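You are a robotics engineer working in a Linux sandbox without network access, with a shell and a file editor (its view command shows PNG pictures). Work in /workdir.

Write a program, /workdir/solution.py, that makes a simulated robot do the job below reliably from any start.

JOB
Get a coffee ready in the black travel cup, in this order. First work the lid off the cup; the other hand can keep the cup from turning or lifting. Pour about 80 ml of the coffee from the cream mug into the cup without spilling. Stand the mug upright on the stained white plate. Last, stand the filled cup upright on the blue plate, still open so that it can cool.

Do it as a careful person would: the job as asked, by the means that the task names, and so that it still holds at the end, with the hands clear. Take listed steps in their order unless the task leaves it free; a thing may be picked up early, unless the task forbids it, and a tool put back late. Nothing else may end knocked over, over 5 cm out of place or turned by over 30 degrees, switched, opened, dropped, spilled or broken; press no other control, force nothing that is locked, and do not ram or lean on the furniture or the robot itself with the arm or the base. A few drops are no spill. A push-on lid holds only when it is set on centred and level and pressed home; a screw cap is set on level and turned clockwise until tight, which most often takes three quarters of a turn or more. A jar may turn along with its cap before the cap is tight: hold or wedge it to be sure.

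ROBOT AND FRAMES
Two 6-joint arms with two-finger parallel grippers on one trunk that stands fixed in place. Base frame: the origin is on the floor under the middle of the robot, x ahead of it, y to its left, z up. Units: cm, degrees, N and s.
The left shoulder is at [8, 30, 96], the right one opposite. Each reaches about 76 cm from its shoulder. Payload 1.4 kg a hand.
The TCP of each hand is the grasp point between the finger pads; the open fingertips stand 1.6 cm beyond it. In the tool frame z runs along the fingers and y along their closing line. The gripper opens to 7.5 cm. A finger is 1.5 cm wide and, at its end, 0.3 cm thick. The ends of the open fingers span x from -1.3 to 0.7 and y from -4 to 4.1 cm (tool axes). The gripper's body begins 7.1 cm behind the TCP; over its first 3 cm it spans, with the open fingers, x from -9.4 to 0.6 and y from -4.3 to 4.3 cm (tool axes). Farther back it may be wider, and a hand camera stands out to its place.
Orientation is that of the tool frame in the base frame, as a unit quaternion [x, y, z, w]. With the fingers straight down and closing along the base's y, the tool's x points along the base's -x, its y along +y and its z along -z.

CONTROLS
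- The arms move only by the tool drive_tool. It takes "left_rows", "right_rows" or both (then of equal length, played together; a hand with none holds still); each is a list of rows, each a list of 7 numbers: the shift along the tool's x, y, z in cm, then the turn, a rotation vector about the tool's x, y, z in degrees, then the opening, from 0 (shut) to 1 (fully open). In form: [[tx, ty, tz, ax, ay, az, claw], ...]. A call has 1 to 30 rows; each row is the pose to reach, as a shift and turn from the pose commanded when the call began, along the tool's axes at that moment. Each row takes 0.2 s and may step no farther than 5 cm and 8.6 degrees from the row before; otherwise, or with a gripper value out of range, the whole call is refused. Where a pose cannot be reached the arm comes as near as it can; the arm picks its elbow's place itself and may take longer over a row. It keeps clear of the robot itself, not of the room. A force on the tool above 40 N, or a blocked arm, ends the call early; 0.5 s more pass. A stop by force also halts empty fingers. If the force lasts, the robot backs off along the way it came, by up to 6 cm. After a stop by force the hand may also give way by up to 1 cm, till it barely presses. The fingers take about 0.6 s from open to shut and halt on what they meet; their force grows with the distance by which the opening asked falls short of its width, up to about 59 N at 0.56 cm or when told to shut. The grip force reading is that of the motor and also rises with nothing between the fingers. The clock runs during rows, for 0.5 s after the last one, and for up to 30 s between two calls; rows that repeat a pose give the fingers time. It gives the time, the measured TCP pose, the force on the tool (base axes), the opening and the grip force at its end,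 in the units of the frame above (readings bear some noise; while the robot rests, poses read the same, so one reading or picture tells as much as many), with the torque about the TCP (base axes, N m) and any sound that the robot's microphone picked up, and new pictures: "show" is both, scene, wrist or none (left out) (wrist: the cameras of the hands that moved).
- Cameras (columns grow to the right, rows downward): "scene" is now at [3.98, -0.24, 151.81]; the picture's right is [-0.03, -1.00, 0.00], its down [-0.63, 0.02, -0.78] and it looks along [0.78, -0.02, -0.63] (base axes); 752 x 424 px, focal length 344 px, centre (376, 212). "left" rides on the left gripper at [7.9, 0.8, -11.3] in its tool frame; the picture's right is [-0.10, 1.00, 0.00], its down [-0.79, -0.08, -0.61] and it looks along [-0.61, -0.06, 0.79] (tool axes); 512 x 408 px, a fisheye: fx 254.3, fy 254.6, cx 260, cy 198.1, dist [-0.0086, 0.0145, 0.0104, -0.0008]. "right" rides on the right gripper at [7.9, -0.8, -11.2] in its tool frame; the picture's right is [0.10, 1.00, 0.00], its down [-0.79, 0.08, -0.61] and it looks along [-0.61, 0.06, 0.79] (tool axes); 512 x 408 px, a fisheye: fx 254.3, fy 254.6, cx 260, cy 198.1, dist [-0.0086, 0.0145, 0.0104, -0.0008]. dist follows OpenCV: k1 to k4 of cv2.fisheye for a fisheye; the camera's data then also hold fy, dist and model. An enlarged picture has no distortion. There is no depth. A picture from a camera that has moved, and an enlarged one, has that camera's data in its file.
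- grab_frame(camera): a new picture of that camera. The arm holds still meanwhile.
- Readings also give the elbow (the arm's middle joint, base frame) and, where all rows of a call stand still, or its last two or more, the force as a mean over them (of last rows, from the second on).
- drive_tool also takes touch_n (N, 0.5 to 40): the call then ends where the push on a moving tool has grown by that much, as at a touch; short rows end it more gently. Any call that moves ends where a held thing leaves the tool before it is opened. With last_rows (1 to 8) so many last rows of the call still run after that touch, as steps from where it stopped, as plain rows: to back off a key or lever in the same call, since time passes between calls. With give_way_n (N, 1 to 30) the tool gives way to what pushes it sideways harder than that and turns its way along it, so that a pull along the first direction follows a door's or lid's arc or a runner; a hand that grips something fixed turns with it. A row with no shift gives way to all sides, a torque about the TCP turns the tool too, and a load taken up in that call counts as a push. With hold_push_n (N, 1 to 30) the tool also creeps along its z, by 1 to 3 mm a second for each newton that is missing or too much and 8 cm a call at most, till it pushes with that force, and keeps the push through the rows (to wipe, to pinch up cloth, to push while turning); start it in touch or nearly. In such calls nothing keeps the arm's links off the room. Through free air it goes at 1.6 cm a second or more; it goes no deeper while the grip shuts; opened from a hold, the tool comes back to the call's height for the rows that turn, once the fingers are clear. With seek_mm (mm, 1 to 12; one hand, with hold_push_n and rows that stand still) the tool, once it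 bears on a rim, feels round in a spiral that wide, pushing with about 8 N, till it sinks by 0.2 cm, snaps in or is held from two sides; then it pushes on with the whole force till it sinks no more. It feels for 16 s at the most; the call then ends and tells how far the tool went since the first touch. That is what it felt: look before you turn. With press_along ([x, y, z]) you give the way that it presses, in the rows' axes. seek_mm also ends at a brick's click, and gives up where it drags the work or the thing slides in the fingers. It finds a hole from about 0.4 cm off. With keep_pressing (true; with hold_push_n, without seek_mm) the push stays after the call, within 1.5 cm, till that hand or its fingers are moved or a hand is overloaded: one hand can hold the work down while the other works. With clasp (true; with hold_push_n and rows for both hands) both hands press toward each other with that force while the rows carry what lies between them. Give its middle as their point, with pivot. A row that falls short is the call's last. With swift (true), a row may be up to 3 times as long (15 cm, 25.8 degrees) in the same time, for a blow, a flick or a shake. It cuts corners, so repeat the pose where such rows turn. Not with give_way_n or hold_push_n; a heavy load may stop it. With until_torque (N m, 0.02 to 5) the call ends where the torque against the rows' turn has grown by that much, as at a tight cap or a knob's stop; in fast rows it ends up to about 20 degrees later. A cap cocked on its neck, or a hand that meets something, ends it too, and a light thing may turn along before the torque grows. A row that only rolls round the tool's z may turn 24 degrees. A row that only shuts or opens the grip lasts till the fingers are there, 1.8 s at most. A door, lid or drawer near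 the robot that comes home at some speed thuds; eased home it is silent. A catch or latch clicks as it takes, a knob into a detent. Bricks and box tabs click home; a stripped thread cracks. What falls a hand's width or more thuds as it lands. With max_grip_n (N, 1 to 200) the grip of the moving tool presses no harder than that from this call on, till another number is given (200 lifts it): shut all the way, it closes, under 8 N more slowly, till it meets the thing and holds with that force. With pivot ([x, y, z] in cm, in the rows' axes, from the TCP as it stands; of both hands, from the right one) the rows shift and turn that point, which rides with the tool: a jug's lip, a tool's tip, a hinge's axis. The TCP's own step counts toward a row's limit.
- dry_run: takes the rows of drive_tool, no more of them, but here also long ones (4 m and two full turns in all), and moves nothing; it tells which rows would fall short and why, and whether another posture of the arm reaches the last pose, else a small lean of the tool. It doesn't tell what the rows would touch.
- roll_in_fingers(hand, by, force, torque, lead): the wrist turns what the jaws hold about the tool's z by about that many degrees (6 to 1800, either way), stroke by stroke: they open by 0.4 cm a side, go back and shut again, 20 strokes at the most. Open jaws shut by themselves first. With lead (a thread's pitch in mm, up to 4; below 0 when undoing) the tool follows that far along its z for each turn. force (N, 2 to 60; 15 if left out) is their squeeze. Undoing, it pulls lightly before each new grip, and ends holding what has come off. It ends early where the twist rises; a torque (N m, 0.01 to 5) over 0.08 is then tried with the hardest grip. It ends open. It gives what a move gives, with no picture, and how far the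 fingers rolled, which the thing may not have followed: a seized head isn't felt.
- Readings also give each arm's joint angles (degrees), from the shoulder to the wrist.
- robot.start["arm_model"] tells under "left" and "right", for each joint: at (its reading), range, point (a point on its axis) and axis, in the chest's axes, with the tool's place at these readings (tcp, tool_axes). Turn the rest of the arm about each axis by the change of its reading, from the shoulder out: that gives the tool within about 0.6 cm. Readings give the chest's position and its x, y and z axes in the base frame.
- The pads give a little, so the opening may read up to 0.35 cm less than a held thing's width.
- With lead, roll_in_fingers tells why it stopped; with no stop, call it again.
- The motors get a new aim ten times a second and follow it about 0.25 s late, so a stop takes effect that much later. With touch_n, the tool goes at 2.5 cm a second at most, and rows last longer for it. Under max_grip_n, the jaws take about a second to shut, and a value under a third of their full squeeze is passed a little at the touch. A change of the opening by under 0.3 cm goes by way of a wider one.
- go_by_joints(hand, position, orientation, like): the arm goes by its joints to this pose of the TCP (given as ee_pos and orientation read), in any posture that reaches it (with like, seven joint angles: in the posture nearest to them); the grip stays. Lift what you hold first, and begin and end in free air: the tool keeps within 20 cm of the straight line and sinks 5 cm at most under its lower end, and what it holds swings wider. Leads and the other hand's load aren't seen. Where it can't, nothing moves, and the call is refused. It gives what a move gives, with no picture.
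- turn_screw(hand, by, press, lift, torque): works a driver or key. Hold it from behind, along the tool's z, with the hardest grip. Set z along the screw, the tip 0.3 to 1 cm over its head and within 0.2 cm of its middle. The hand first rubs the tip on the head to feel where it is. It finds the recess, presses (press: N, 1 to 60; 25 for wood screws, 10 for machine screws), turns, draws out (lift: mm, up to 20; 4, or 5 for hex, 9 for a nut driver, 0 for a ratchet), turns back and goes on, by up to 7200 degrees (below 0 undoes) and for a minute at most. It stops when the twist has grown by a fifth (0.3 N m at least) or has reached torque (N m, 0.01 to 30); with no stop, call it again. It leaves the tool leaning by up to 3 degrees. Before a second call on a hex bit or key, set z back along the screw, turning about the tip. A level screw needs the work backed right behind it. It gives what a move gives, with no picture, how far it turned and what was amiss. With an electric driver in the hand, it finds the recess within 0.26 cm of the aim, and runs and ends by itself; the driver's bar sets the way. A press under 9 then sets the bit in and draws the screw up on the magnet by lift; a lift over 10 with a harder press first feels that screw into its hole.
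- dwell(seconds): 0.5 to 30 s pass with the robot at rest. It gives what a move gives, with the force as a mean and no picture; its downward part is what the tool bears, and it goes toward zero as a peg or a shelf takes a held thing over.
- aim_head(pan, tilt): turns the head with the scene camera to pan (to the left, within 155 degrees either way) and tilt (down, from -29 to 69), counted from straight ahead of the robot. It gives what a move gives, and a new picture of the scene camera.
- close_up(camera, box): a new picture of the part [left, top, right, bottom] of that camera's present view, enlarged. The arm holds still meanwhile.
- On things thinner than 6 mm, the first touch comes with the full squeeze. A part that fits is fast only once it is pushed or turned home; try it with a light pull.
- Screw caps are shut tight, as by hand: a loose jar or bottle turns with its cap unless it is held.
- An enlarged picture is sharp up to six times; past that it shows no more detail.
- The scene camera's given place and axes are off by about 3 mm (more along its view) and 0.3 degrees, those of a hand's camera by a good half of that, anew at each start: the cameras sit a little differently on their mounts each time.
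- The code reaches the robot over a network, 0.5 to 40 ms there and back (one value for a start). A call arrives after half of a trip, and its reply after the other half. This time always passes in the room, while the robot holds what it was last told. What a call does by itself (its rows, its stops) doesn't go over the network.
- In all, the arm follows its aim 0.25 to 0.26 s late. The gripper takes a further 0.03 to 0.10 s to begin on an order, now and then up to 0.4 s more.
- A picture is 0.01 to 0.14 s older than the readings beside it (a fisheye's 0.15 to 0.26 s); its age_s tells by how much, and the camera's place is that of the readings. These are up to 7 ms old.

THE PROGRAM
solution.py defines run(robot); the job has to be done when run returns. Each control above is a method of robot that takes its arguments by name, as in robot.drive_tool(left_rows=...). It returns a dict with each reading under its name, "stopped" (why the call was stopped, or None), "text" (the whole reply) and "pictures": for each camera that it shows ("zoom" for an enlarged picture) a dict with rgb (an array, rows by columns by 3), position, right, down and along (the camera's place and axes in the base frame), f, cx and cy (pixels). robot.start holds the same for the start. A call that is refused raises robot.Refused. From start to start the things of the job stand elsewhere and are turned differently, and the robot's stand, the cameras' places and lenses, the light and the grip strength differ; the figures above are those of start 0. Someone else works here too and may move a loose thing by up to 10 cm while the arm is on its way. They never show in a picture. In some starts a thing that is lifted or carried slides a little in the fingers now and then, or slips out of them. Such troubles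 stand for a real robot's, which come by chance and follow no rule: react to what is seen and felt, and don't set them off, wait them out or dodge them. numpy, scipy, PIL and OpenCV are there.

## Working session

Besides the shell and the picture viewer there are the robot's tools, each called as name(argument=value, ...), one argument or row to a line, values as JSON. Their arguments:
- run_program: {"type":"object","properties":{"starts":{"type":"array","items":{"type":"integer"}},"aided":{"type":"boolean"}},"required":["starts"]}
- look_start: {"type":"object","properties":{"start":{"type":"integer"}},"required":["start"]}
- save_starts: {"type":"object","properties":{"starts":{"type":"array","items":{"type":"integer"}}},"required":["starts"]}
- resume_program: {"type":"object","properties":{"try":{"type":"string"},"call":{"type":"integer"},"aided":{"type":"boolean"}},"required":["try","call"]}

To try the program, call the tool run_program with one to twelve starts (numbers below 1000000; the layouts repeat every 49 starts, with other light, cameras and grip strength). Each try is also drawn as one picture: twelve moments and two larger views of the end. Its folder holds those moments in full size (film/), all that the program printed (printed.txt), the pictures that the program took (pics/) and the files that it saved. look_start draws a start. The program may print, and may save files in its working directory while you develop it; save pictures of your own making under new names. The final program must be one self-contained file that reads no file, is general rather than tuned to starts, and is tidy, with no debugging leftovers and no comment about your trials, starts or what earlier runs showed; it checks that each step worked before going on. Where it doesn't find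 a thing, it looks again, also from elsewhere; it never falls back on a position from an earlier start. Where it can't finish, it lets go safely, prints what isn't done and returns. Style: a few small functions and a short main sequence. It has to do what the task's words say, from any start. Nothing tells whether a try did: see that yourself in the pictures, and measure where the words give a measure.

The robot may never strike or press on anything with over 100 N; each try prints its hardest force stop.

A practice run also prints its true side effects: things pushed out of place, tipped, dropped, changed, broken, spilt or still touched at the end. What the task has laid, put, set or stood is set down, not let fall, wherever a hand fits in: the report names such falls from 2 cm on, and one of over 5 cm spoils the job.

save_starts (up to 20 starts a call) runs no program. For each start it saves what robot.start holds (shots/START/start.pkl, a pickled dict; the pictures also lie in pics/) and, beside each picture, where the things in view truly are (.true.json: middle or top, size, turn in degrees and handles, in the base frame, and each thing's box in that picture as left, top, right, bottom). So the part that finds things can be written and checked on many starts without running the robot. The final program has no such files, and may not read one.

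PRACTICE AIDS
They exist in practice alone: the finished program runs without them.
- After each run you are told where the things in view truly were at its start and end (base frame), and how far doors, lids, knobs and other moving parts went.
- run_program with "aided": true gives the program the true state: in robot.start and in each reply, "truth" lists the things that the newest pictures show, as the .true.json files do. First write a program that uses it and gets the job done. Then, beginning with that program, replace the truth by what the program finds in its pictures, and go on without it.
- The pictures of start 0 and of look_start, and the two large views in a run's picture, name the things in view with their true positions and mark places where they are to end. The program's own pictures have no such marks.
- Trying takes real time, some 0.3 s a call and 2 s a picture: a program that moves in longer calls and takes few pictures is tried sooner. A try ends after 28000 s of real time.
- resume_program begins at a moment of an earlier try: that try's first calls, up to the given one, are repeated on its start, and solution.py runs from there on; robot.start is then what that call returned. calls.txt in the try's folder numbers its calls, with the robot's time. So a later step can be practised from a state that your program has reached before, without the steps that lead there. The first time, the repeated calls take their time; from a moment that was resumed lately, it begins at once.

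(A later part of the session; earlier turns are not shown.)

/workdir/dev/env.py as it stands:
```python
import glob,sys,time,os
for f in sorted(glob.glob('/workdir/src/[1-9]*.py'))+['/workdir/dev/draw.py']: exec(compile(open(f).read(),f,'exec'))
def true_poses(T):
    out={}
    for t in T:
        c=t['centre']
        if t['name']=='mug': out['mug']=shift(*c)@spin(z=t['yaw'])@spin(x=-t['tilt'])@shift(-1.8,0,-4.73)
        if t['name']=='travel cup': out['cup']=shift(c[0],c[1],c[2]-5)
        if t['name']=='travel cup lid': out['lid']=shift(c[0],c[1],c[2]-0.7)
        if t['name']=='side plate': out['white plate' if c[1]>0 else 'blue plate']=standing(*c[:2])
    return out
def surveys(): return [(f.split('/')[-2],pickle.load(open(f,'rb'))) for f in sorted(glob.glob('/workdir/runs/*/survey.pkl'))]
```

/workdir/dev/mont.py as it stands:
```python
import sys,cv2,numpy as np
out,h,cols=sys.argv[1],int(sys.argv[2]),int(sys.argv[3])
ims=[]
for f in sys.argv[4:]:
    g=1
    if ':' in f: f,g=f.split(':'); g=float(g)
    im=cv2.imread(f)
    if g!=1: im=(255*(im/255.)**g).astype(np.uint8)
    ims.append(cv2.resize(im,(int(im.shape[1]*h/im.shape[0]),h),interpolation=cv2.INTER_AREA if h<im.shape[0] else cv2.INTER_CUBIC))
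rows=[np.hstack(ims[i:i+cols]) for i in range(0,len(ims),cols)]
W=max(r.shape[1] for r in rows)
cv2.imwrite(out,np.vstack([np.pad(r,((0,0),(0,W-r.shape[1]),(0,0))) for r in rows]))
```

```bash
cd /workdir && cat dev/e7.py; cat dev/layouts.py; python dev/layouts.py; ls runs/015_start3 runs/009_start5; cat runs/009_start5/calls.txt | head -120
```

```text
KP = np.array([80, 80, 80, 10, 10, 10.])
LOG = []
def sagged(a, p, R, w, com):
    q = a.chain.solve(p, R, a.seed)
    assert q is not None, (p, R)
    a.seed = q
    _, _, pts, ax = a.chain.forward(q)
    tau = np.cross(ax, p + R @ com - pts)[:, 2] * w / 100
    a.tau = tau
    a.qc = q + np.degrees(tau / KP)
    return a.chain.forward(a.qc)[:2]
def carry(a, poses, w, com, step=2, dstep=5, hold=0):
    dense = []; p1, R1 = a.goal
    for p, R in poses:
        rv = Rot.from_matrix(R1.T @ R).as_rotvec()
        n = int(max(1, np.ceil(max(np.linalg.norm(p - p1) / step, np.degrees(np.linalg.norm(rv)) / dstep))))
        dense += [(p1 + (p - p1) * k / n, R1 @ Rot.from_rotvec(rv * k / n).as_matrix()) for k in range(1, n + 1)]
        p1, R1 = p, R
    dense += dense[-1:] * hold
    aims = [sagged(a, p, R, a.w + (w - a.w) * min(1, (i + 1) / min(5, len(dense))), com) for i, (p, R) in enumerate(dense)]
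    a.goal, a.w = dense[-1], w
    for i in range(0, len(aims), 30):
        p0, R0 = a.aim
        r = a.rows([[*(R0.T @ (p - p0)), *Rot.from_matrix(R0.T @ R).as_rotvec(degrees=True), a.claw] for p, R in aims[i:i + 30]])
        a.aim = aims[i:i + 30][-1]
        note = [l for l in r['text'].split('\n') if not l.startswith(('t:', 'left_', 'right_', 'chest', 'head')) and 'joints allow' not in l]
        if note: print('   note:', note)
    LOG.append((a.qc, a.q, a.tau, a.seed))

def run(robot):
    np.set_printoptions(precision=2, suppress=True)
    g = Rig(robot); L, Rt = g.left, g.right
    g.scene = g.snap('s', 'scene'); L.claw = 0
    cup = np.array([44.9, -1.0, 91.4])
    Rm = Rot.from_rotvec(np.cross(UP, np.radians([-1.44, -1.4, 0]))).as_matrix() @ turn(UP, 160); pm = np.array([56.48, 15.28, 91.8])
    tp, tR = Rm.T @ (np.array([49.91, 17.58, 96.9]) - pm), Rm.T @ Rot.from_quat([0.159, 0.869, -0.065, 0.464]).as_matrix()

    com = tR.T @ ([0, 0, 4] - tp)
    fix = np.zeros(3)
    def pose(th, d, z, yaw=115):
        R = turn(UP, yaw) @ turn([1, 0, 0], -th)
        lip = cup + [0, 0, 10 + z + 0.5] + d * turn(UP, yaw)[:, 1] + fix
        return lip + R @ (tp - [0, 3.7, 9.5]), R @ tR
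    def look(tag):
        zoom(g, tag, cup + [6, 2, 10], 8.5); t = truth(g, 'mug')
        print(tag, g.last['t'], t['centre'], t['tilt'], t['foot_top_z'], 'err', L.p - L.goal[0])
    L.seed = L.q; L.w = 5; L.goal = pose(40, -4, 3.5); L.aim = sagged(L, *L.goal, 5, com)
    fix += [-0.9, 1.0, -0.2]
    P = lambda th: pose(th, np.interp(th, [30, 45, 55, 80], [-6, -1.8, -1.0, -1]), np.interp(th, [30, 45, 55, 68, 80], [3.5, 3.3, 3, 2.4, 1.8]))
    carry(L, [P(30)], 4.6, com, hold=3); look('b30')
    carry(L, [P(45), P(50)], 4.6, com, dstep=3, hold=3); look('b50')
    aims = [sagged(L, *P(th), w, com) for th, w in PROFILE]
    p0, R0 = L.aim
    t0 = g.last['t']
    r = L.rows([[*(R0.T @ (p - p0)), *Rot.from_matrix(R0.T @ R).as_rotvec(degrees=True), 0] for p, R in aims], swift=SWIFT)
    print('pour', r['t'] - t0, len(aims) * 0.2 + 0.5, r['stopped'], [l for l in r['text'].split('\n') if not l.startswith(('t:', 'left_', 'right_', 'chest', 'head'))])
    L.aim, L.goal, L.w = aims[-1], P(PROFILE[-1][0]), PROFILE[-1][1]
    carry(L, [P(50)], 3.8, com, hold=5); look('e50')
    carry(L, [P(45), P(30)], 3.8, com, hold=5); look('e30')
import json,pickle,numpy as np
def layout(i):
    th=[]
    for c in ('scene','left','right'):
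        th+=json.load(open(f'/workdir/shots/{i}/pics/000_{c}.true.json'))['things']
    g=lambda n,f=lambda t:True:next((t for t in th if t['name']==n and f(t)),None)
    m=g('mug'); y=np.radians(m['yaw'])
    w=g('side plate',lambda t:t['centre'][1]>0); b=g('side plate',lambda t:t['centre'][1]<0)
    d=g('utensil drawer') or g('coffee drawer')
    return dict(edge=d['handles'][0][0]+2,cup=g('travel cup')['centre'][:2],mug=[round(m['centre'][0]-1.8*np.cos(y),1),round(m['centre'][1]-1.8*np.sin(y),1),m['yaw']],white=w and w['centre'][:2],blue=b and b['centre'][:2],dy=d['centre'][1]+(0 if d['name'][0]=='u' else 65),others={t['name']:t['centre'] for t in th if t['name'] not in('mug','travel cup','side plate','travel cup lid','utensil drawer','coffee drawer')})
if __name__=='__main__':
    for i in range(20):
        s=pickle.load(open(f'/workdir/shots/{i}/start.pkl','rb'))
        print(i,str(layout(i)).replace('np.float64',''),s['left_ee_pos'],s['right_ee_pos'])
0 {'edge': 51.8, 'cup': [61.1, -11.5], 'mug': [(56.7), (4.8), 62.0], 'white': [63.7, 34.6], 'blue': [67.6, -34.8], 'dy': 26.5, 'others': {'coffee pod': [81.5, 35.5, 93.6]}} [39.64, 30.29, 88.83] [39.73, -29.93, 88.62]
1 {'edge': 36.8, 'cup': [62.2, -15.1], 'mug': [(52.6), (6.7), 81.0], 'white': [49.7, 32.8], 'blue': [46.8, -42.7], 'dy': 21.5, 'others': {'coffee pod': [74.0, 30.5, 93.6], 'pod jar': [69.0, 49.0, 97.5], 'food can': [73.0, 39.0, 96.8]}} [30.57, 30.01, 88.59] [30.08, -24.58, 88.36]
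2 {'edge': 31.8, 'cup': [60.2, -2.3], 'mug': [(37.1), (20.1), 36.0], 'white': [42.3, 45.9], 'blue': [42.3, -28.2], 'dy': 36.5, 'others': {'coffee pod': [69.0, 45.5, 93.6], 'dish brush': [63.5, -48.5, 93.4], 'can lid': [68.0, 54.0, 102.4], 'cereal bowl': [74.0, 34.0, 94.8]}} [30.61, 30.07, 103.33] [23.76, -46.09, 103.41]
3 {'edge': 36.8, 'cup': [63.9, -13.4], 'mug': [(50.0), (8.7), -129.0], 'white': [48.9, 34.5], 'blue': [44.7, -35.8], 'dy': 21.5, 'others': {'coffee pod': [74.0, 30.5, 93.6], 'pod jar lid': [69.0, 49.0, 102.8], 'can lid': [73.0, 39.0, 102.4], 'pod jar': [69.0, 49.0, 97.5], 'food can': [73.0, 39.0, 96.8]}} [30.64, 29.8, 103.37] [23.79, -46.08, 103.42]
4 {'edge': 36.8, 'cup': [55.9, -7.7], 'mug': [(49.2), (8.5), -5.0], 'white': [49.4, 34.5], 'blue': [53.2, -31.7], 'dy': 31.5, 'others': {'coffee pod': [66.5, 40.5, 93.6]}} [30.19, 30.25, 88.97] [30.68, -30.02, 88.48]
5 {'edge': 36.8, 'cup': [45.2, -1.3], 'mug': [(57.4), (13.0), -148.0], 'white': [49.2, 30.7], 'blue': [47.0, -39.5], 'dy': 26.5, 'others': {'coffee pod': [74.0, 35.5, 93.6]}} [30.71, 29.8, 88.5] [29.98, -24.62, 88.43]
6 {'edge': 36.8, 'cup': [62.7, 6.2], 'mug': [(47.0), (13.5), -136.0], 'white': [49.1, 38.4], 'blue': [51.7, -21.9], 'dy': 31.5, 'others': {'coffee pod': [66.5, 40.5, 93.6]}} [30.21, 24.56, 88.49] [30.72, -30.25, 88.46]
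7 {'edge': 46.8, 'cup': [50.5, -16.4], 'mug': [(72.7), (1.9), -168.0], 'white': [56.2, 28.8], 'blue': [69.6, -27.6], 'dy': 21.5, 'others': {}} [30.54, 29.75, 88.56] [39.8, -30.08, 88.46]
8 {'edge': 36.8, 'cup': [61.1, 3.0], 'mug': [(45.8), (9.3), 165.0], 'white': [49.7, 32.5], 'blue': [51.0, -31.3], 'dy': 31.5, 'others': {'coffee pod': [74.0, 40.5, 93.6]}} [30.73, 30.0, 88.5] [30.64, -29.92, 88.46]
9 {'edge': 36.8, 'cup': [59.5, 0.8], 'mug': [(41.4), (8.9), 72.0], 'white': [48.9, 34.2], 'blue': [44.7, -27.1], 'dy': 31.5, 'others': {'coffee pod': [66.5, 40.5, 93.6]}} [30.45, 30.15, 103.3] [23.71, -46.29, 103.49]
10 {'edge': 36.8, 'cup': [46.3, -7.9], 'mug': [(58.5), (5.2), -94.0], 'white': [48.2, 24.9], 'blue': [52.1, -38.8], 'dy': 21.5, 'others': {'coffee pod': [74.0, 30.5, 93.6]}} [29.95, 24.44, 88.49] [30.39, -29.88, 88.44]
11 {'edge': 36.8, 'cup': [60.6, 8.4], 'mug': [(41.5), (11.9), -70.0], 'white': [46.5, 31.8], 'blue': [57.0, -24.8], 'dy': 31.5, 'others': {'coffee pod': [66.5, 40.5, 93.6]}} [23.71, 46.33, 103.47] [30.63, -30.01, 88.45]
12 {'edge': 46.8, 'cup': [51.0, 2.2], 'mug': [(66.7), (12.4), 65.0], 'white': [58.0, 39.1], 'blue': [62.3, -19.9], 'dy': 31.5, 'others': {}} [30.62, 29.83, 88.52] [39.92, -29.78, 88.45]
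13 {'edge': 36.8, 'cup': [48.5, -1.2], 'mug': [(50.7), (13.6), -138.0], 'white': [48.5, 41.7], 'blue': [54.9, -19.2], 'dy': 31.5, 'others': {'coffee pod': [74.0, 40.5, 93.6]}} [30.73, 30.24, 88.61] [30.77, -29.88, 88.46]
14 {'edge': 51.8, 'cup': [60.1, -8.9], 'mug': [(75.0), (7.2), 159.0], 'white': [62.0, 30.9], 'blue': [65.2, -37.1], 'dy': 26.5, 'others': {'coffee pod': [81.5, 35.5, 93.6]}} [39.39, 30.07, 89.22] [39.69, -30.26, 88.44]
15 {'edge': 31.8, 'cup': [59.2, 0.2], 'mug': [(40.6), (6.0), -36.0], 'white': [43.1, 26.8], 'blue': [50.3, -27.7], 'dy': 26.5, 'others': {'coffee pod': [69.0, 35.5, 93.6], 'can lid': [68.0, 44.0, 102.4], 'food can': [68.0, 44.0, 96.8], 'pod jar lid': [64.0, 54.0, 102.8], 'pod jar': [64.0, 54.0, 97.5], 'dish brush': [63.5, -58.5, 93.4], 'cereal bowl': [74.0, 24.0, 94.8]}} [30.63, 29.76, 103.35] [23.46, -46.05, 103.41]
16 {'edge': 36.8, 'cup': [52.7, -15.4], 'mug': [(48.5), (3.2), 174.0], 'white': [46.2, 30.9], 'blue': [57.2, -34.4], 'dy': 21.5, 'others': {}} [23.83, 46.17, 103.46] [30.48, -29.83, 88.41]
17 {'edge': 36.8, 'cup': [55.7, 4.2], 'mug': [(42.8), (12.8), 67.0], 'white': [53.0, 33.0], 'blue': [51.6, -27.4], 'dy': 31.5, 'others': {'coffee pod': [74.0, 40.5, 93.6]}} [30.64, 30.0, 88.46] [30.86, -30.25, 88.45]
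18 {'edge': 46.8, 'cup': [54.0, -2.3], 'mug': [(54.0), (11.2), 20.0], 'white': [61.2, 34.2], 'blue': [70.9, -21.3], 'dy': 31.5, 'others': {'coffee pod': [76.5, 40.5, 93.6]}} [39.77, 29.94, 88.47] [39.71, -30.31, 88.42]
19 {'edge': 36.8, 'cup': [59.7, -2.6], 'mug': [(47.8), (3.0), -111.0], 'white': [49.1, 33.8], 'blue': [46.0, -27.3], 'dy': 31.5, 'others': {'coffee pod': [66.5, 40.5, 93.6]}} [30.55, 29.84, 103.34] [23.77, -46.13, 103.45]
runs/009_start5:
calls.txt
e0.pkl
e0.png
e30.pkl
e30.png
film
film.png
in.pkl
in.png
inz.pkl
inz.png
lift.pkl
lift.png
log.pkl
pics
printed.txt
s.pkl
s.png
solution.py
t30.pkl
t30.png
t40.pkl
t40.png
t46a.pkl
t46a.png
t46b.pkl
t46b.png
t50a.pkl
t50a.png
t50b.pkl
t50b.png
t53a.pkl
t53a.png
t53b.pkl
t53b.png
t56a.pkl
t56a.png
t56b.pkl
t56b.png
t59a.pkl
t59a.png
t59b.pkl
t59b.png
t62a.pkl
t62a.png
t62b.pkl
t62b.png
t65a.pkl
t65a.png
t65b.pkl
t65b.png
t68a.pkl
t68a.png
t68b.pkl
t68b.png
t71a.pkl
t71a.png
t71b.pkl
t71b.png

runs/015_start3:
calls.txt
film
film.png
pics
printed.txt
solution.py
survey.pkl
1 1.2 s aim_head
2 3.9 s drive_tool
3 6.6 s drive_tool
4 11.2 s drive_tool
5 12.1 s drive_tool
6 12.1 s grab_frame
7 13.1 s drive_tool
8 13.8 s drive_tool
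9 13.9 s grab_frame
10 15.9 s drive_tool
11 16.6 s drive_tool
12 17.3 s drive_tool
13 17.3 s grab_frame
14 19.4 s drive_tool
15 19.4 s close_up
16 19.4 s grab_frame
17 21.9 s drive_tool
18 23.2 s drive_tool
19 23.2 s grab_frame
20 24.4 s drive_tool
21 25.1 s drive_tool
22 25.8 s drive_tool
23 25.8 s grab_frame
24 26.0 s grab_frame
25 26.0 s grab_frame
26 26.9 s drive_tool
27 28.6 s drive_tool
28 29.3 s drive_tool
29 29.3 s grab_frame
30 29.4 s close_up
31 30.5 s drive_tool
32 32.0 s drive_tool
33 32.0 s grab_frame
34 33.4 s drive_tool
35 33.4 s close_up
36 34.8 s drive_tool
37 34.8 s close_up
38 36.1 s drive_tool
39 36.1 s close_up
40 36.2 s grab_frame
41 36.9 s drive_tool
42 39.5 s drive_tool
43 40.5 s drive_tool
44 40.5 s grab_frame
45 41.6 s drive_tool
46 41.6 s grab_frame
47 43.9 s drive_tool
48 45.2 s drive_tool
49 45.2 s grab_frame
50 47.3 s drive_tool
51 47.3 s grab_frame
52 49.3 s drive_tool
53 49.3 s grab_frame
54 50.6 s drive_tool
55 51.9 s drive_tool
56 53.2 s drive_tool
57 53.9 s drive_tool
58 53.9 s grab_frame
59 56.6 s drive_tool
60 56.6 s grab_frame
61 58.1 s drive_tool
62 58.1 s grab_frame
63 60.6 s drive_tool
64 60.6 s grab_frame
65 63.0 s drive_tool
66 63.0 s grab_frame
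67 64.3 s drive_tool
68 65.6 s drive_tool
69 65.6 s grab_frame
70 67.7 s drive_tool
71 67.7 s grab_frame
72 68.7 s drive_tool
73 69.4 s drive_tool
74 70.1 s drive_tool
75 71.4 s drive_tool
76 72.2 s drive_tool
77 72.9 s drive_tool
78 74.2 s drive_tool
79 74.2 s grab_frame
80 74.2 s grab_frame
81 76.4 s drive_tool
82 76.4 s close_up
83 81.0 s drive_tool
84 81.0 s close_up
85 83.0 s drive_tool
86 83.0 s close_up
87 85.3 s drive_tool
88 85.3 s close_up
89 88.9 s dwell
90 88.9 s close_up
91 90.7 s drive_tool
92 90.7 s close_up
93 94.2 s dwell
94 94.2 s close_up
95 95.8 s drive_tool
96 95.8 s close_up
97 99.3 s dwell
98 99.3 s close_up
99 100.9 s drive_tool
100 100.9 s close_up
101 104.4 s dwell
102 104.4 s close_up
103 106.0 s drive_tool
104 106.0 s close_up
105 109.6 s dwell
106 109.6 s close_up
107 111.1 s drive_tool
108 111.1 s close_up
109 114.7 s dwell
110 114.7 s close_up
111 116.2 s drive_tool
112 116.2 s close_up
113 119.8 s dwell
114 119.8 s close_up
115 121.3 s drive_tool
116 121.3 s close_up
117 124.8 s dwell
118 124.9 s close_up
119 126.4 s drive_tool
120 126.4 s close_up
```

```bash
cd /workdir && cat dev/e2.py dev/e3.py dev/e4.py | head -170
```

```text
def run(robot):
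    np.set_printoptions(precision=2, suppress=True)
    g = Rig(robot); L, Rt = g.left, g.right
    g.scene = g.call('aim_head', pan=0, tilt=48)['pictures']['scene']
    cup = np.array(truth(g, 'travel cup')['centre']) - [0, 0, 5]
    for a, s in ((L, 1), (Rt, -1)):
        follow(a, [(a.p + [-2, 0, 11], a.R), ([32, 30 * s, 112], hand_axes(0, 50))])
    A = hand_axes(95, 42, 180); back = turn(UP, 95)[:, 0]
    swing(Rt, cup - 9 * back + [0, 0, 10], A, [10, 40, 70, 50, 40, 105]); Rt.show('flip')
    follow(Rt, [(cup - 8 * back + [0, 0, 7], A)]); Rt.show('pre')
    p, Q = see(Rt, 'r1', LIDDED, darkness, cup)
    settle(Rt, p + Q @ (-6 * back + [0, 0, 5]), Q @ A)
    p, Q = see(Rt, 'r2', LIDDED, darkness, p, Q, 12)
    settle(Rt, p + Q @ (0.5 * back + [0, 0, 5]), Q @ A, step=1)
    p, Q = see(Rt, 'r3', LIDDED, darkness, p, Q, 12)
    Rt.grip(0, max_grip_n=30); Rt.show('grip')
    zoom(g, 'z1', cup + [0, 0, 6], 10); tshow(g, 'travel cup', 'travel cup lid')
    g.snap('r4', 'right')
    B = hand_axes(-65, 25); back = turn(UP, -65)[:, 0]
    swing(L, cup - 8 * back + [0, 0, 18], B)
    follow(L, [(cup - 8 * back + [0, 0, 11], B)]); L.show('pre')
    p, Q = see(L, 'l1', LIDDED, darkness, cup)
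    settle(L, p + Q @ (-6 * back + [0, 0, 10]), Q @ B)
    p, Q = see(L, 'l2', LIDDED, darkness, p, Q, 12)
    g.snap('s1', 'scene')
def run(robot):
    np.set_printoptions(precision=2, suppress=True)
    g = Rig(robot); L, Rt = g.left, g.right
    g.scene = robot.start['pictures']['scene']; Rt.claw = 0
    cup = np.array([44.9, -1.3, 91.4])
    B = hand_axes(-65, 25); back = turn(UP, -65)[:, 0]
    p, Q = see(L, 'l2', LIDDED, darkness, cup)
    settle(L, p + Q @ (-4 * back + [0, 0, 9.8]), Q @ B)
    settle(L, p + Q @ (-0.3 * back + [0, 0, 9.8]), Q @ B, step=0.7, tries=2); L.show('at')
    g.snap('l3', 'left')
    zoom(g, 'z1', cup + [0, 0, 8], 10); tshow(g, 'travel cup', 'travel cup lid')
    Rt.grip(0, max_grip_n=45); Rt.show('grip')
    L.grip(0, max_grip_n=45); L.show('grip')
    for k in range(8):
        follow(L, [(L.p + [0, 0, 0.4], L.R)]); L.show('pull'); Rt.show('    ')
        zoom(g, f'p{k}', cup + [0, 0, 8], 10); tshow(g, 'travel cup', 'travel cup lid')
def run(robot):
    np.set_printoptions(precision=2, suppress=True)
    g = Rig(robot); L, Rt = g.left, g.right
    g.scene = g.snap('s', 'scene'); Rt.claw = 0; L.claw = 0
    cup = np.array([44.9, -1.3, 91.4])
    for k in range(9):
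        rows = {}
        for a, s in ((L, 1), (Rt, -1)):
            rows[a.side + '_rows'] = [[*map(float, a.R.T @ UP * s * 0.25 * i), 0, 0, 0, 0] for i in range(1, 5)]
        r = g.call('drive_tool', **rows)
        print(k, L.p, L.read('force'), Rt.p, Rt.read('force'), r['stopped'], r.get('sound'), [l for l in r['text'].split('\n') if 'sound' in l or 'heard' in l])
        zoom(g, f'p{k}', cup + [0, 0, 8], 10); tshow(g, 'travel cup', 'travel cup lid')
        t, c = truth(g, 'travel cup lid'), truth(g, 'travel cup')
        if t and c and t['centre'][2] - c['centre'][2] > 6: break
```

```bash
cd /workdir && cat dev/e5.py dev/e6.py; cat dev/v2.py | head -40; ls runs/00[3-8]_start5
```

```text
def mug_truth(g):
    t = truth(g, 'mug'); d = turn(UP, t['yaw'])[:, 0]
    return np.array(t['centre']) - 1.9 * d - [0, 0, 4.7], t['yaw']
def run(robot):
    np.set_printoptions(precision=2, suppress=True)
    g = Rig(robot); L, Rt = g.left, g.right
    g.scene = g.snap('s', 'scene'); Rt.claw = 0; L.claw = 0
    cup = np.array([45.1, -1.0, 91.4])
    follow(Rt, [(Rt.p + [0, 0, 2.5], Rt.R)])
    follow(L, [(L.p + [0, 1, 2], L.R), (L.p + [-2, 10, 4], L.R), ([43, 13, 103], hand_axes(-40, 42))])
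    follow(L, [([43, 13, 92], hand_axes(-40, 42))], step=0.5, touch_n=3); L.show('down')
    g.snap('s1', 'scene'); tshow(g, 'travel cup', 'travel cup lid')
    L.grip(1); g.snap('l1', 'left'); tshow(g, 'travel cup', 'travel cup lid')
    follow(L, [(L.p + [-2, 2, 3], L.R), (L.p + [-2, 2, 16], L.R)])
    Rt.grip(1); g.snap('r1', 'right')
    follow(Rt, [(Rt.p + [0.5, -7, 0.5], Rt.R), (Rt.p + [0.5, -18, 6], Rt.R)])
    g.snap('s2', 'scene'); tshow(g, 'travel cup', 'travel cup lid')
    mug, yaw = mug_truth(g)
    A = hand_axes(0, 50)
    follow(L, [(mug + [-8, 3.7, 14], A)])
    p, Q = see(L, 'l2', MUG, creaminess, mug)
    L.claw = 0.45
    settle(L, p + Q @ [-0.4, 3.6, 12.5], Q @ A)
    settle(L, p + Q @ [-0.4, 3.6, 8.4], Q @ A, step=1)
    g.snap('l3', 'left')
    L.grip(0, max_grip_n=40); L.show('pinch'); g.snap('r2', 'right'); tshow(g, 'mug')
    follow(L, [(L.p + [0, 0, 5], L.R)], step=1); L.show('lift'); g.snap('r3', 'right'); tshow(g, 'mug'); print(truth(g, 'mug'))
    c = p * [1, 1, 0]
    follow(L, [(c + turn(UP, -k) @ (L.p - c), turn(UP, -k) @ L.R) for k in range(10, 71, 10)]); L.show('turned'); g.snap('r4', 'right'); tshow(g, 'mug')
    follow(L, [(L.p - [0, 0, 5], L.R)], step=0.6); L.show('down'); g.snap('r5', 'right'); tshow(g, 'mug')
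    L.grip(0.45)
    follow(L, [(L.p + [0, 0, 6], L.R), (L.p + [-12, 10, 8], hand_axes(-38, 35))], step=1.5)
    g.snap('s3', 'scene'); tshow(g, 'mug')
    mug, yaw = mug_truth(g)
    A = hand_axes(yaw + 180, 35); d = turn(UP, yaw)[:, 0]; L.claw = 0.6
    follow(L, [(mug + 13 * d + [0, 0, 8], A)])
    p, Q = see(L, 'l4', MUG, creaminess, mug)
    settle(L, p + Q @ (10.5 * d + [0, 0, 5.5]), Q @ A)
    settle(L, p + Q @ (6.9 * d + [0, 0, 5.2]), Q @ A, step=1)
    L.grip(0, max_grip_n=200); L.show('handle'); g.snap('r6', 'right'); tshow(g, 'mug')
    follow(L, [(L.p + [0, 0, 6], L.R)], step=1); L.show('lift'); g.snap('r7', 'right'); tshow(g, 'mug'); print(truth(g, 'mug'))
    g.snap('l5', 'left'); g.snap('s4', 'scene')
KP = np.array([80, 80, 80, 10, 10, 10.])
LOG = []
def sagged(a, p, R, w, com):
    q = a.chain.solve(p, R, a.seed)
    assert q is not None, (p, R)
    a.seed = q
    _, _, pts, ax = a.chain.forward(q)
    tau = np.cross(ax, p + R @ com - pts)[:, 2] * w / 100
    a.tau = tau
    a.qc = q + np.degrees(tau / KP)
    return a.chain.forward(a.qc)[:2]
def carry(a, poses, w, com, step=2, dstep=5, hold=0):
    dense = []; p1, R1 = a.goal
    for p, R in poses:
        rv = Rot.from_matrix(R1.T @ R).as_rotvec()
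        n = int(max(1, np.ceil(max(np.linalg.norm(p - p1) / step, np.degrees(np.linalg.norm(rv)) / dstep))))
        dense += [(p1 + (p - p1) * k / n, R1 @ Rot.from_rotvec(rv * k / n).as_matrix()) for k in range(1, n + 1)]
        p1, R1 = p, R
    dense += dense[-1:] * hold
    aims = [sagged(a, p, R, a.w + (w - a.w) * min(1, (i + 1) / min(5, len(dense))), com) for i, (p, R) in enumerate(dense)]
    a.goal, a.w = dense[-1], w
    for i in range(0, len(aims), 30):
        p0, R0 = a.aim
        r = a.rows([[*(R0.T @ (p - p0)), *Rot.from_matrix(R0.T @ R).as_rotvec(degrees=True), a.claw] for p, R in aims[i:i + 30]])
        a.aim = aims[i:i + 30][-1]
        note = [l for l in r['text'].split('\n') if not l.startswith(('t:', 'left_', 'right_', 'chest', 'head')) and 'joints allow' not in l]
        if note: print('   note:', note)
    LOG.append((a.qc, a.q, a.tau, a.seed))
def run(robot):
    np.set_printoptions(precision=2, suppress=True)
    g = Rig(robot); L, Rt = g.left, g.right
    g.scene = g.snap('s', 'scene'); L.claw = 0
    cup = np.array([44.9, -1.0, 91.4])
    L.goal = L.aim = (L.p, L.R); L.seed = L.q; L.w = 0
    Rm = Rot.from_rotvec(np.cross(UP, np.radians([-1.44, -1.4, 0]))).as_matrix() @ turn(UP, 160); pm = np.array([56.48, 15.28, 91.8])
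    tp, tR = Rm.T @ (L.p - pm), Rm.T @ L.R
    com = tR.T @ ([0, 0, 4] - tp)
    fix = np.zeros(3)
    def pose(th, d, z, yaw=115):
        R = turn(UP, yaw) @ turn([1, 0, 0], -th)
        lip = cup + [0, 0, 10 + z + 0.5] + d * turn(UP, yaw)[:, 1] + fix
        return lip + R @ (tp - [0, 3.7, 9.5]), R @ tR
    def look(tag):
        zoom(g, tag, cup + [3, 1, 11], 8.5); t = truth(g, 'mug')
        print(tag, g.last['t'], t['centre'], t['tilt'], t['foot_top_z'], 'err', L.p - L.goal[0], L.q - L.seed)
    carry(L, [(L.p + [0, 0, 4.5], L.R)], 5, com, step=0.6); look('lift')
    carry(L, [pose(0, -10, 3.5), pose(15, -8, 3.5), pose(30, -6, 3.5)], 5, com, hold=3); look('t30')
    carry(L, [pose(40, -4, 3.5)], 5, com, dstep=3, hold=3); look('t40')
    for th in (46, 50, 53, 56, 59, 62, 65, 68, 71):
        carry(L, [pose(th, np.interp(th, [45, 55, 68], [-1.8, -1.2, -1]), np.interp(th, [45, 55, 68], [3.3, 3, 2.5]))], 5, com, step=0.5, dstep=0.7); look(f't{th}a')
        g.call('dwell', seconds=3); look(f't{th}b')
    carry(L, [pose(55, -1.2, 3), pose(45, -2, 3.5), pose(30, -6, 3.5)], 5, com, dstep=2, hold=3); look('e30')
    carry(L, [pose(0, -10, 3.5)], 5, com, hold=3); look('e0')
    pickle.dump(LOG, open('log.pkl', 'wb'))
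    follow(Rt, [(cup + [0.5, -5, 14], hand_axes(95, 35, 180))]); g.snap('in', 'right'); g.snap('inz', 'right', [160, 40, 360, 200])
exec(open('/workdir/dev/env.py').read())
C={};res={}
for n,s in surveys():
    T=true_poses(s['truth']); w=s['wide']
    for name in ('blue plate','white plate','cup','mug'):
        sh=THINGS[name].shapes[0]; P,q=refine(w,sh,slide(w,sh,T[name],NOB,3),NOB,T[name],(1,1,0.02,0.05))
        _,uv,out=outline(w,sh,P); c=uv.mean(0); inner=np.vstack([c+(uv-c)*k for k in (0.8,0.55)])
        col=colours(w,inner); C.setdefault(name,[]).append(np.r_[np.median(col,0),np.percentile(col,10,0),np.percentile(col,90,0)])
    off=None
    for key,name,sh in (('travel cup','cup',SHUT_CUP),('mug','mug',MUG)):
        z=s[key]; P,q=refine(z,sh,slide(z,sh,T[name],NOB,24),NOB,T[name],(1,1,1,0.3)); print(name,(P-T[name])[:3,3],round(q,2),end=' ')
        pts,uv,out=outline(z,sh,P,NOB); o,cl=edge_offsets(z,sh,uv,out,4); L=apply(inv(P),pts)
        for l,oo,c,p in zip(L,o,cl,pts):
            if c>0.3: res.setdefault((name,round(l[2],2) if any(abs(l[2]-zz)<1e-3 for r,zz in sh.profile) else int(l[2])+0.5,round(np.hypot(*l[:2]),1)),[]).append(oo/z['f']*norm(p-z['position']))
    print()
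for k,v in C.items(): print(k,np.min(v,0),'\n   ',np.max(v,0))
for k in sorted(res): print(k[0],float(k[1]),float(k[2]),len(res[k]),round(np.median(res[k]),2),end=' | ')
runs/003_start5:
calls.txt
film
film.png
pics
printed.txt
solution.py

runs/004_start5:
calls.txt
film
film.png
l1.pkl
l1.png
l1_fit.png
l2.pkl
l2.png
l2_fit.png
pics
printed.txt
r1.pkl
r1.png
r1_fit.png
r2.pkl
r2.png
r2_fit.png
r3.pkl
r3.png
r3_fit.png
r4.pkl
r4.png
s1.pkl
s1.png
solution.py
z1.pkl
z1.png

runs/005_start5:
calls.txt
film
film.png
l2.pkl
l2.png
l2_fit.png
l3.pkl
l3.png
p0.pkl
p0.png
p1.pkl
p1.png
p2.pkl
p2.png
p3.pkl
p3.png
p4.pkl
p4.png
p5.pkl
p5.png
p6.pkl
p6.png
p7.pkl
p7.png
pics
printed.txt
solution.py
z1.pkl
z1.png

runs/006_start5:
calls.txt
film
film.png
p0.pkl
p0.png
p1.pkl
p1.png
p2.pkl
p2.png
p3.pkl
p3.png
p4.pkl
p4.png
p5.pkl
p5.png
p6.pkl
p6.png
p7.pkl
p7.png
pics
printed.txt
s.pkl
s.png
solution.py

runs/007_start5:
calls.txt
film
film.png
p0.pkl
p0.png
p1.pkl
p1.png
p2.pkl
p2.png
pics
printed.txt
s.pkl
s.png
solution.py

runs/008_start5:
calls.txt
film
film.png
l1.pkl
l1.png
l2.pkl
l2.png
l2_fit.png
l3.pkl
l3.png
l4.pkl
l4.png
l4_fit.png
l5.pkl
l5.png
pics
printed.txt
r1.pkl
r1.png
r2.pkl
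r2.png
r3.pkl
r3.png
r4.pkl
r4.png
r5.pkl
r5.png
r6.pkl
r6.png
r7.pkl
r7.png
s.pkl
s.png
s1.pkl
s1.png
s2.pkl
s2.png
s3.pkl
s3.png
s4.pkl
s4.png
solution.py
```

View /workdir/runs/010_start5/film.png

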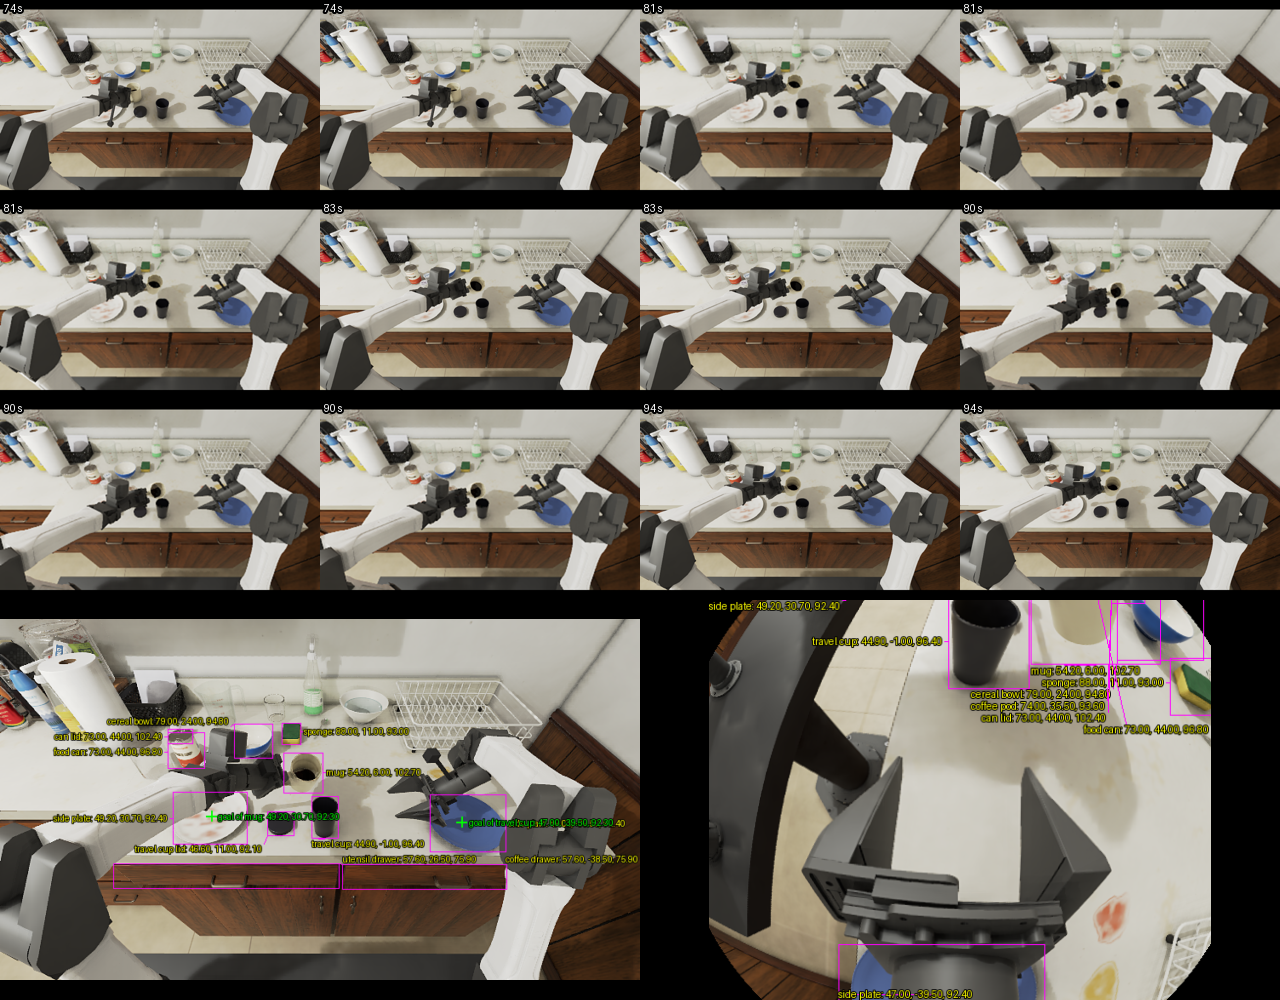

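```bash
cd /workdir && df -h . | tail -1; du -sh runs; ls runs/015_start3/pics; ls runs/009_start5/pics | wc -l; cat runs/015_start3/pics/*zoom*.json | head -c 1500; echo; cat runs/006_start5/printed.txt | cut -c1-220 | head -30; python - <<'E'
import pickle,cv2,glob,numpy as np
s=pickle.load(open('/workdir/runs/015_start3/survey.pkl','rb'))
for f in sorted(glob.glob('/workdir/runs/015_start3/pics/*.png')+glob.glob('/workdir/runs/015_start3/pics/*.jpg')):
    im=cv2.imread(f)[:,:,::-1]; print(f,im.shape,[np.abs(im.astype(int)-s[k]['rgb']).mean().round(2) for k in ('wide','mug','travel cup','left') if s[k]['rgb'].shape==im.shape])
print(s['left'].keys())
p=pickle.load(open('/workdir/runs/004_start5/r2.pkl','rb')); print(p.keys(), p['state'].keys())
E
```

```text
/dev/vda        252G  1.9G   80G   3% /
377M	runs
000_left.json
000_left.png
000_right.json
000_right.png
000_scene.json
000_scene.png
006_scene.json
006_scene.png
007_zoom.json
007_zoom.png
008_zoom.json
008_zoom.png
009_left.json
009_left.png
54
{"position": [3.45, -0.0, 150.76], "right": [-0.0009, -1.0, 0.0], "down": [-0.7194, 0.0007, -0.6946], "along": [0.6946, -0.0006, -0.7194], "f": 1907.0, "cx": 64.5, "cy": 344.5, "age_s": 0.033}{"position": [3.45, -0.0, 150.76], "right": [-0.0009, -1.0, 0.0], "down": [-0.7194, 0.0006, -0.6946], "along": [0.6946, -0.0006, -0.7194], "f": 1660.2, "cx": 550.6, "cy": 87.3, "age_s": 0.043}
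twist left p [ 44.87  -1.87 102.53] q [ 33.4   9.9 105.5   1.7  68.4 -13. ] F [6.1, -1.8, 3.6] M [0.35, 0.22, -0.32] w 7.03 42.8 stop None
     right p [44.78 -1.1  97.37] q [ 18.7  30.4  89.   42.4  43.5 110.2] F [0.7, -0.9, 0.1] M [-0.18, -0.01, 0.26] w 5.77 42.7 stop None
   T travel cup ([45.0, -1.4, 96.4], -40.0, 1)
   T travel cup lid ([45.0, -1.5, 101.1], -34.0, 1)
twist left p [ 44.79  -1.92 102.63] q [ 36.1   8.7 106.7   0.7  77.6  -8.8] F [-1.7, 2.2, 0.1] M [0.34, 0.02, -0.36] w 7.03 42.3 stop None
     right p [44.72 -1.12 97.42] q [ 18.7  30.4  89.   42.5  43.3 109.4] F [0.7, -1.6, 0.5] M [-0.24, -0.02, 0.39] w 5.76 42.1 stop None
   T travel cup ([44.9, -1.4, 96.5], -38.0, 2)
   T travel cup lid ([44.9, -1.6, 101.1], -26.0, 2)
twist left p [ 44.71  -2.04 102.72] q [ 39.1   8.3 106.9   0.6  87.3  -4.5] F [2.5, -2.0, 0.8] M [0.31, 0.15, -0.36] w 7.03 42.3 stop None
     right p [44.71 -1.15 97.46] q [ 18.6  30.4  89.   42.5  43.2 108.9] F [2.2, -1.1, 0.8] M [-0.27, -0.06, 0.32] w 5.76 42.4 stop None
   T travel cup ([44.9, -1.5, 96.5], -37.0, 3)
   T travel cup lid ([44.9, -1.7, 101.1], -19.0, 3)
twist left p [ 44.48  -2.24 102.75] q [ 41.5   8.3 106.7   0.9  94.3  -1.8] F [-1.1, 5.1, -1.7] M [-0.08, -0.22, -1.38] w 7.03 42.7 stop None
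     right p [44.68 -1.32 97.47] q [ 18.4  30.3  89.   42.5  43.2 107.1] F [2.9, -3.1, -0.6] M [0.1, 0.13, 1.16] w 5.75 40.5 stop None
   T travel cup ([44.9, -1.7, 96.6], -36.0, 3)
   T travel cup lid ([44.7, -1.9, 101.2], -14.0, 3)
twist left p [ 44.17  -1.95 102.83] q [ 44.4   8.6 105.1   4.  104.2   3.1] F [-5.9, 7.8, -2.3] M [0.06, -0.03, -1.12] w 7.03 42.9 stop None
     right p [44.47 -1.27 97.49] q [ 18.5  30.3  89.   42.8  42.9 106.3] F [4.5, -3.3, 0.0] M [0.2, 0.04, 1.08] w 5.73 40.6 stop None
   T travel cup ([44.7, -1.4, 96.7], -32.0, 5)
   T travel cup lid ([44.4, -1.6, 101.3], -6.0, 5)
twist left p [ 43.78  -1.99 103.08] q [ 46.9  10.1 101.4   9.4 112.1   7.8] F [-4.9, 10.8, -2.2] M [-0.15, -0.17, -1.66] w 7.03 42.8 stop None
     right p [44.32 -1.26 97.72] q [ 18.4  30.3  89.   42.8  41.9 105. ] F [3.5, -4.4, -1.3] M [0.39, 0.09, 1.53] w 5.71 39.8 stop None
   T travel cup ([44.6, -1.4, 96.9], -30.0, 6)
   T travel cup lid ([44.1, -1.6, 101.5], 0.0, 6)
twist left p [ 43.73  -1.98 103.37] q [ 49.   12.5  96.8  14.7 120.2  13.1] F [-6.8, 13.2, -1.3] M [-0.38, -0.5, -2.06] w 7.03 42.5 stop None
     right p [44.19 -1.41 97.96] q [ 18.   30.4  89.1  43.5  40.7 105.5] F [4.7, -7.0, -0.7] M [0.84, 0.47, 2.01] w 5.81 43.8 stop None
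   T travel cup ([44.4, -1.4, 97.3], -27.0, 7)
   T travel cup lid ([44.0, -1.8, 101.9], 7.0, 7)
twist left p [ 43.75  -1.94 103.5 ] q [ 50.9  16.4  89.8  23.2 129.1  22.7] F [-4.2, 9.1, -1.1] M [-0.59, -0.5, -1.73] w 7.03 43.1 stop None
     right p [44.15 -1.4  98.01] q [ 18.   30.4  89.1  44.   40.3 107.3] F [4.2, -5.7, -1.1] M [0.88, 0.71, 1.73] w 5.87 47.5 stop None
/workdir/runs/015_start3/pics/000_left.png (408, 512, 3) [np.float64(54.54)]
/workdir/runs/015_start3/pics/000_right.png (408, 512, 3) [np.float64(67.88)]
/workdir/runs/015_start3/pics/000_scene.png (424, 752, 3) [np.float64(49.97), np.float64(60.89), np.float64(65.62)]
/workdir/runs/015_start3/pics/006_scene.png (424, 752, 3) [np.float64(0.0), np.float64(57.35), np.float64(65.39)]
/workdir/runs/015_start3/pics/007_zoom.png (424, 752, 3) [np.float64(65.39), np.float64(26.26), np.float64(0.0)]
/workdir/runs/015_start3/pics/008_zoom.png (424, 752, 3) [np.float64(57.35), np.float64(0.0), np.float64(26.26)]
/workdir/runs/015_start3/pics/009_left.png (408, 512, 3) [np.float64(0.0)]
dict_keys(['position', 'right', 'down', 'along', 'f', 'cx', 'cy', 'fy', 'dist', 'model', 'age_s', 'rgb'])
dict_keys(['position', 'right', 'down', 'along', 'f', 'cx', 'cy', 'fy', 'dist', 'model', 'age_s', 'rgb', 'state']) dict_keys(['stopped', 'text', 't', 'left_ee_pos', 'left_orientation', 'left_force', 'left_moment', 'left_gripper_width', 'left_grasp_force', 'left_joint angles', 'left_elbow', 'right_ee_pos', 'right_orientation', 'right_force', 'right_moment', 'right_gripper_width', 'right_grasp_force', 'right_joint angles', 'right_elbow', 'chest position', 'chest axes', 'head pan, tilt', 'truth', 'arm_model', "left joints allow a turn about the tool's z of", "right joints allow a turn about the tool's z of", 'taken'])
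```

```bash
cd /workdir && python dev/mont.py pics/m.png 400 3 runs/004_start5/r1.png runs/004_start5/r3.png runs/004_start5/l2.png runs/005_start5/l3.png runs/008_start5/l2.png runs/008_start5/l4.png
```

```text
(no output)
```

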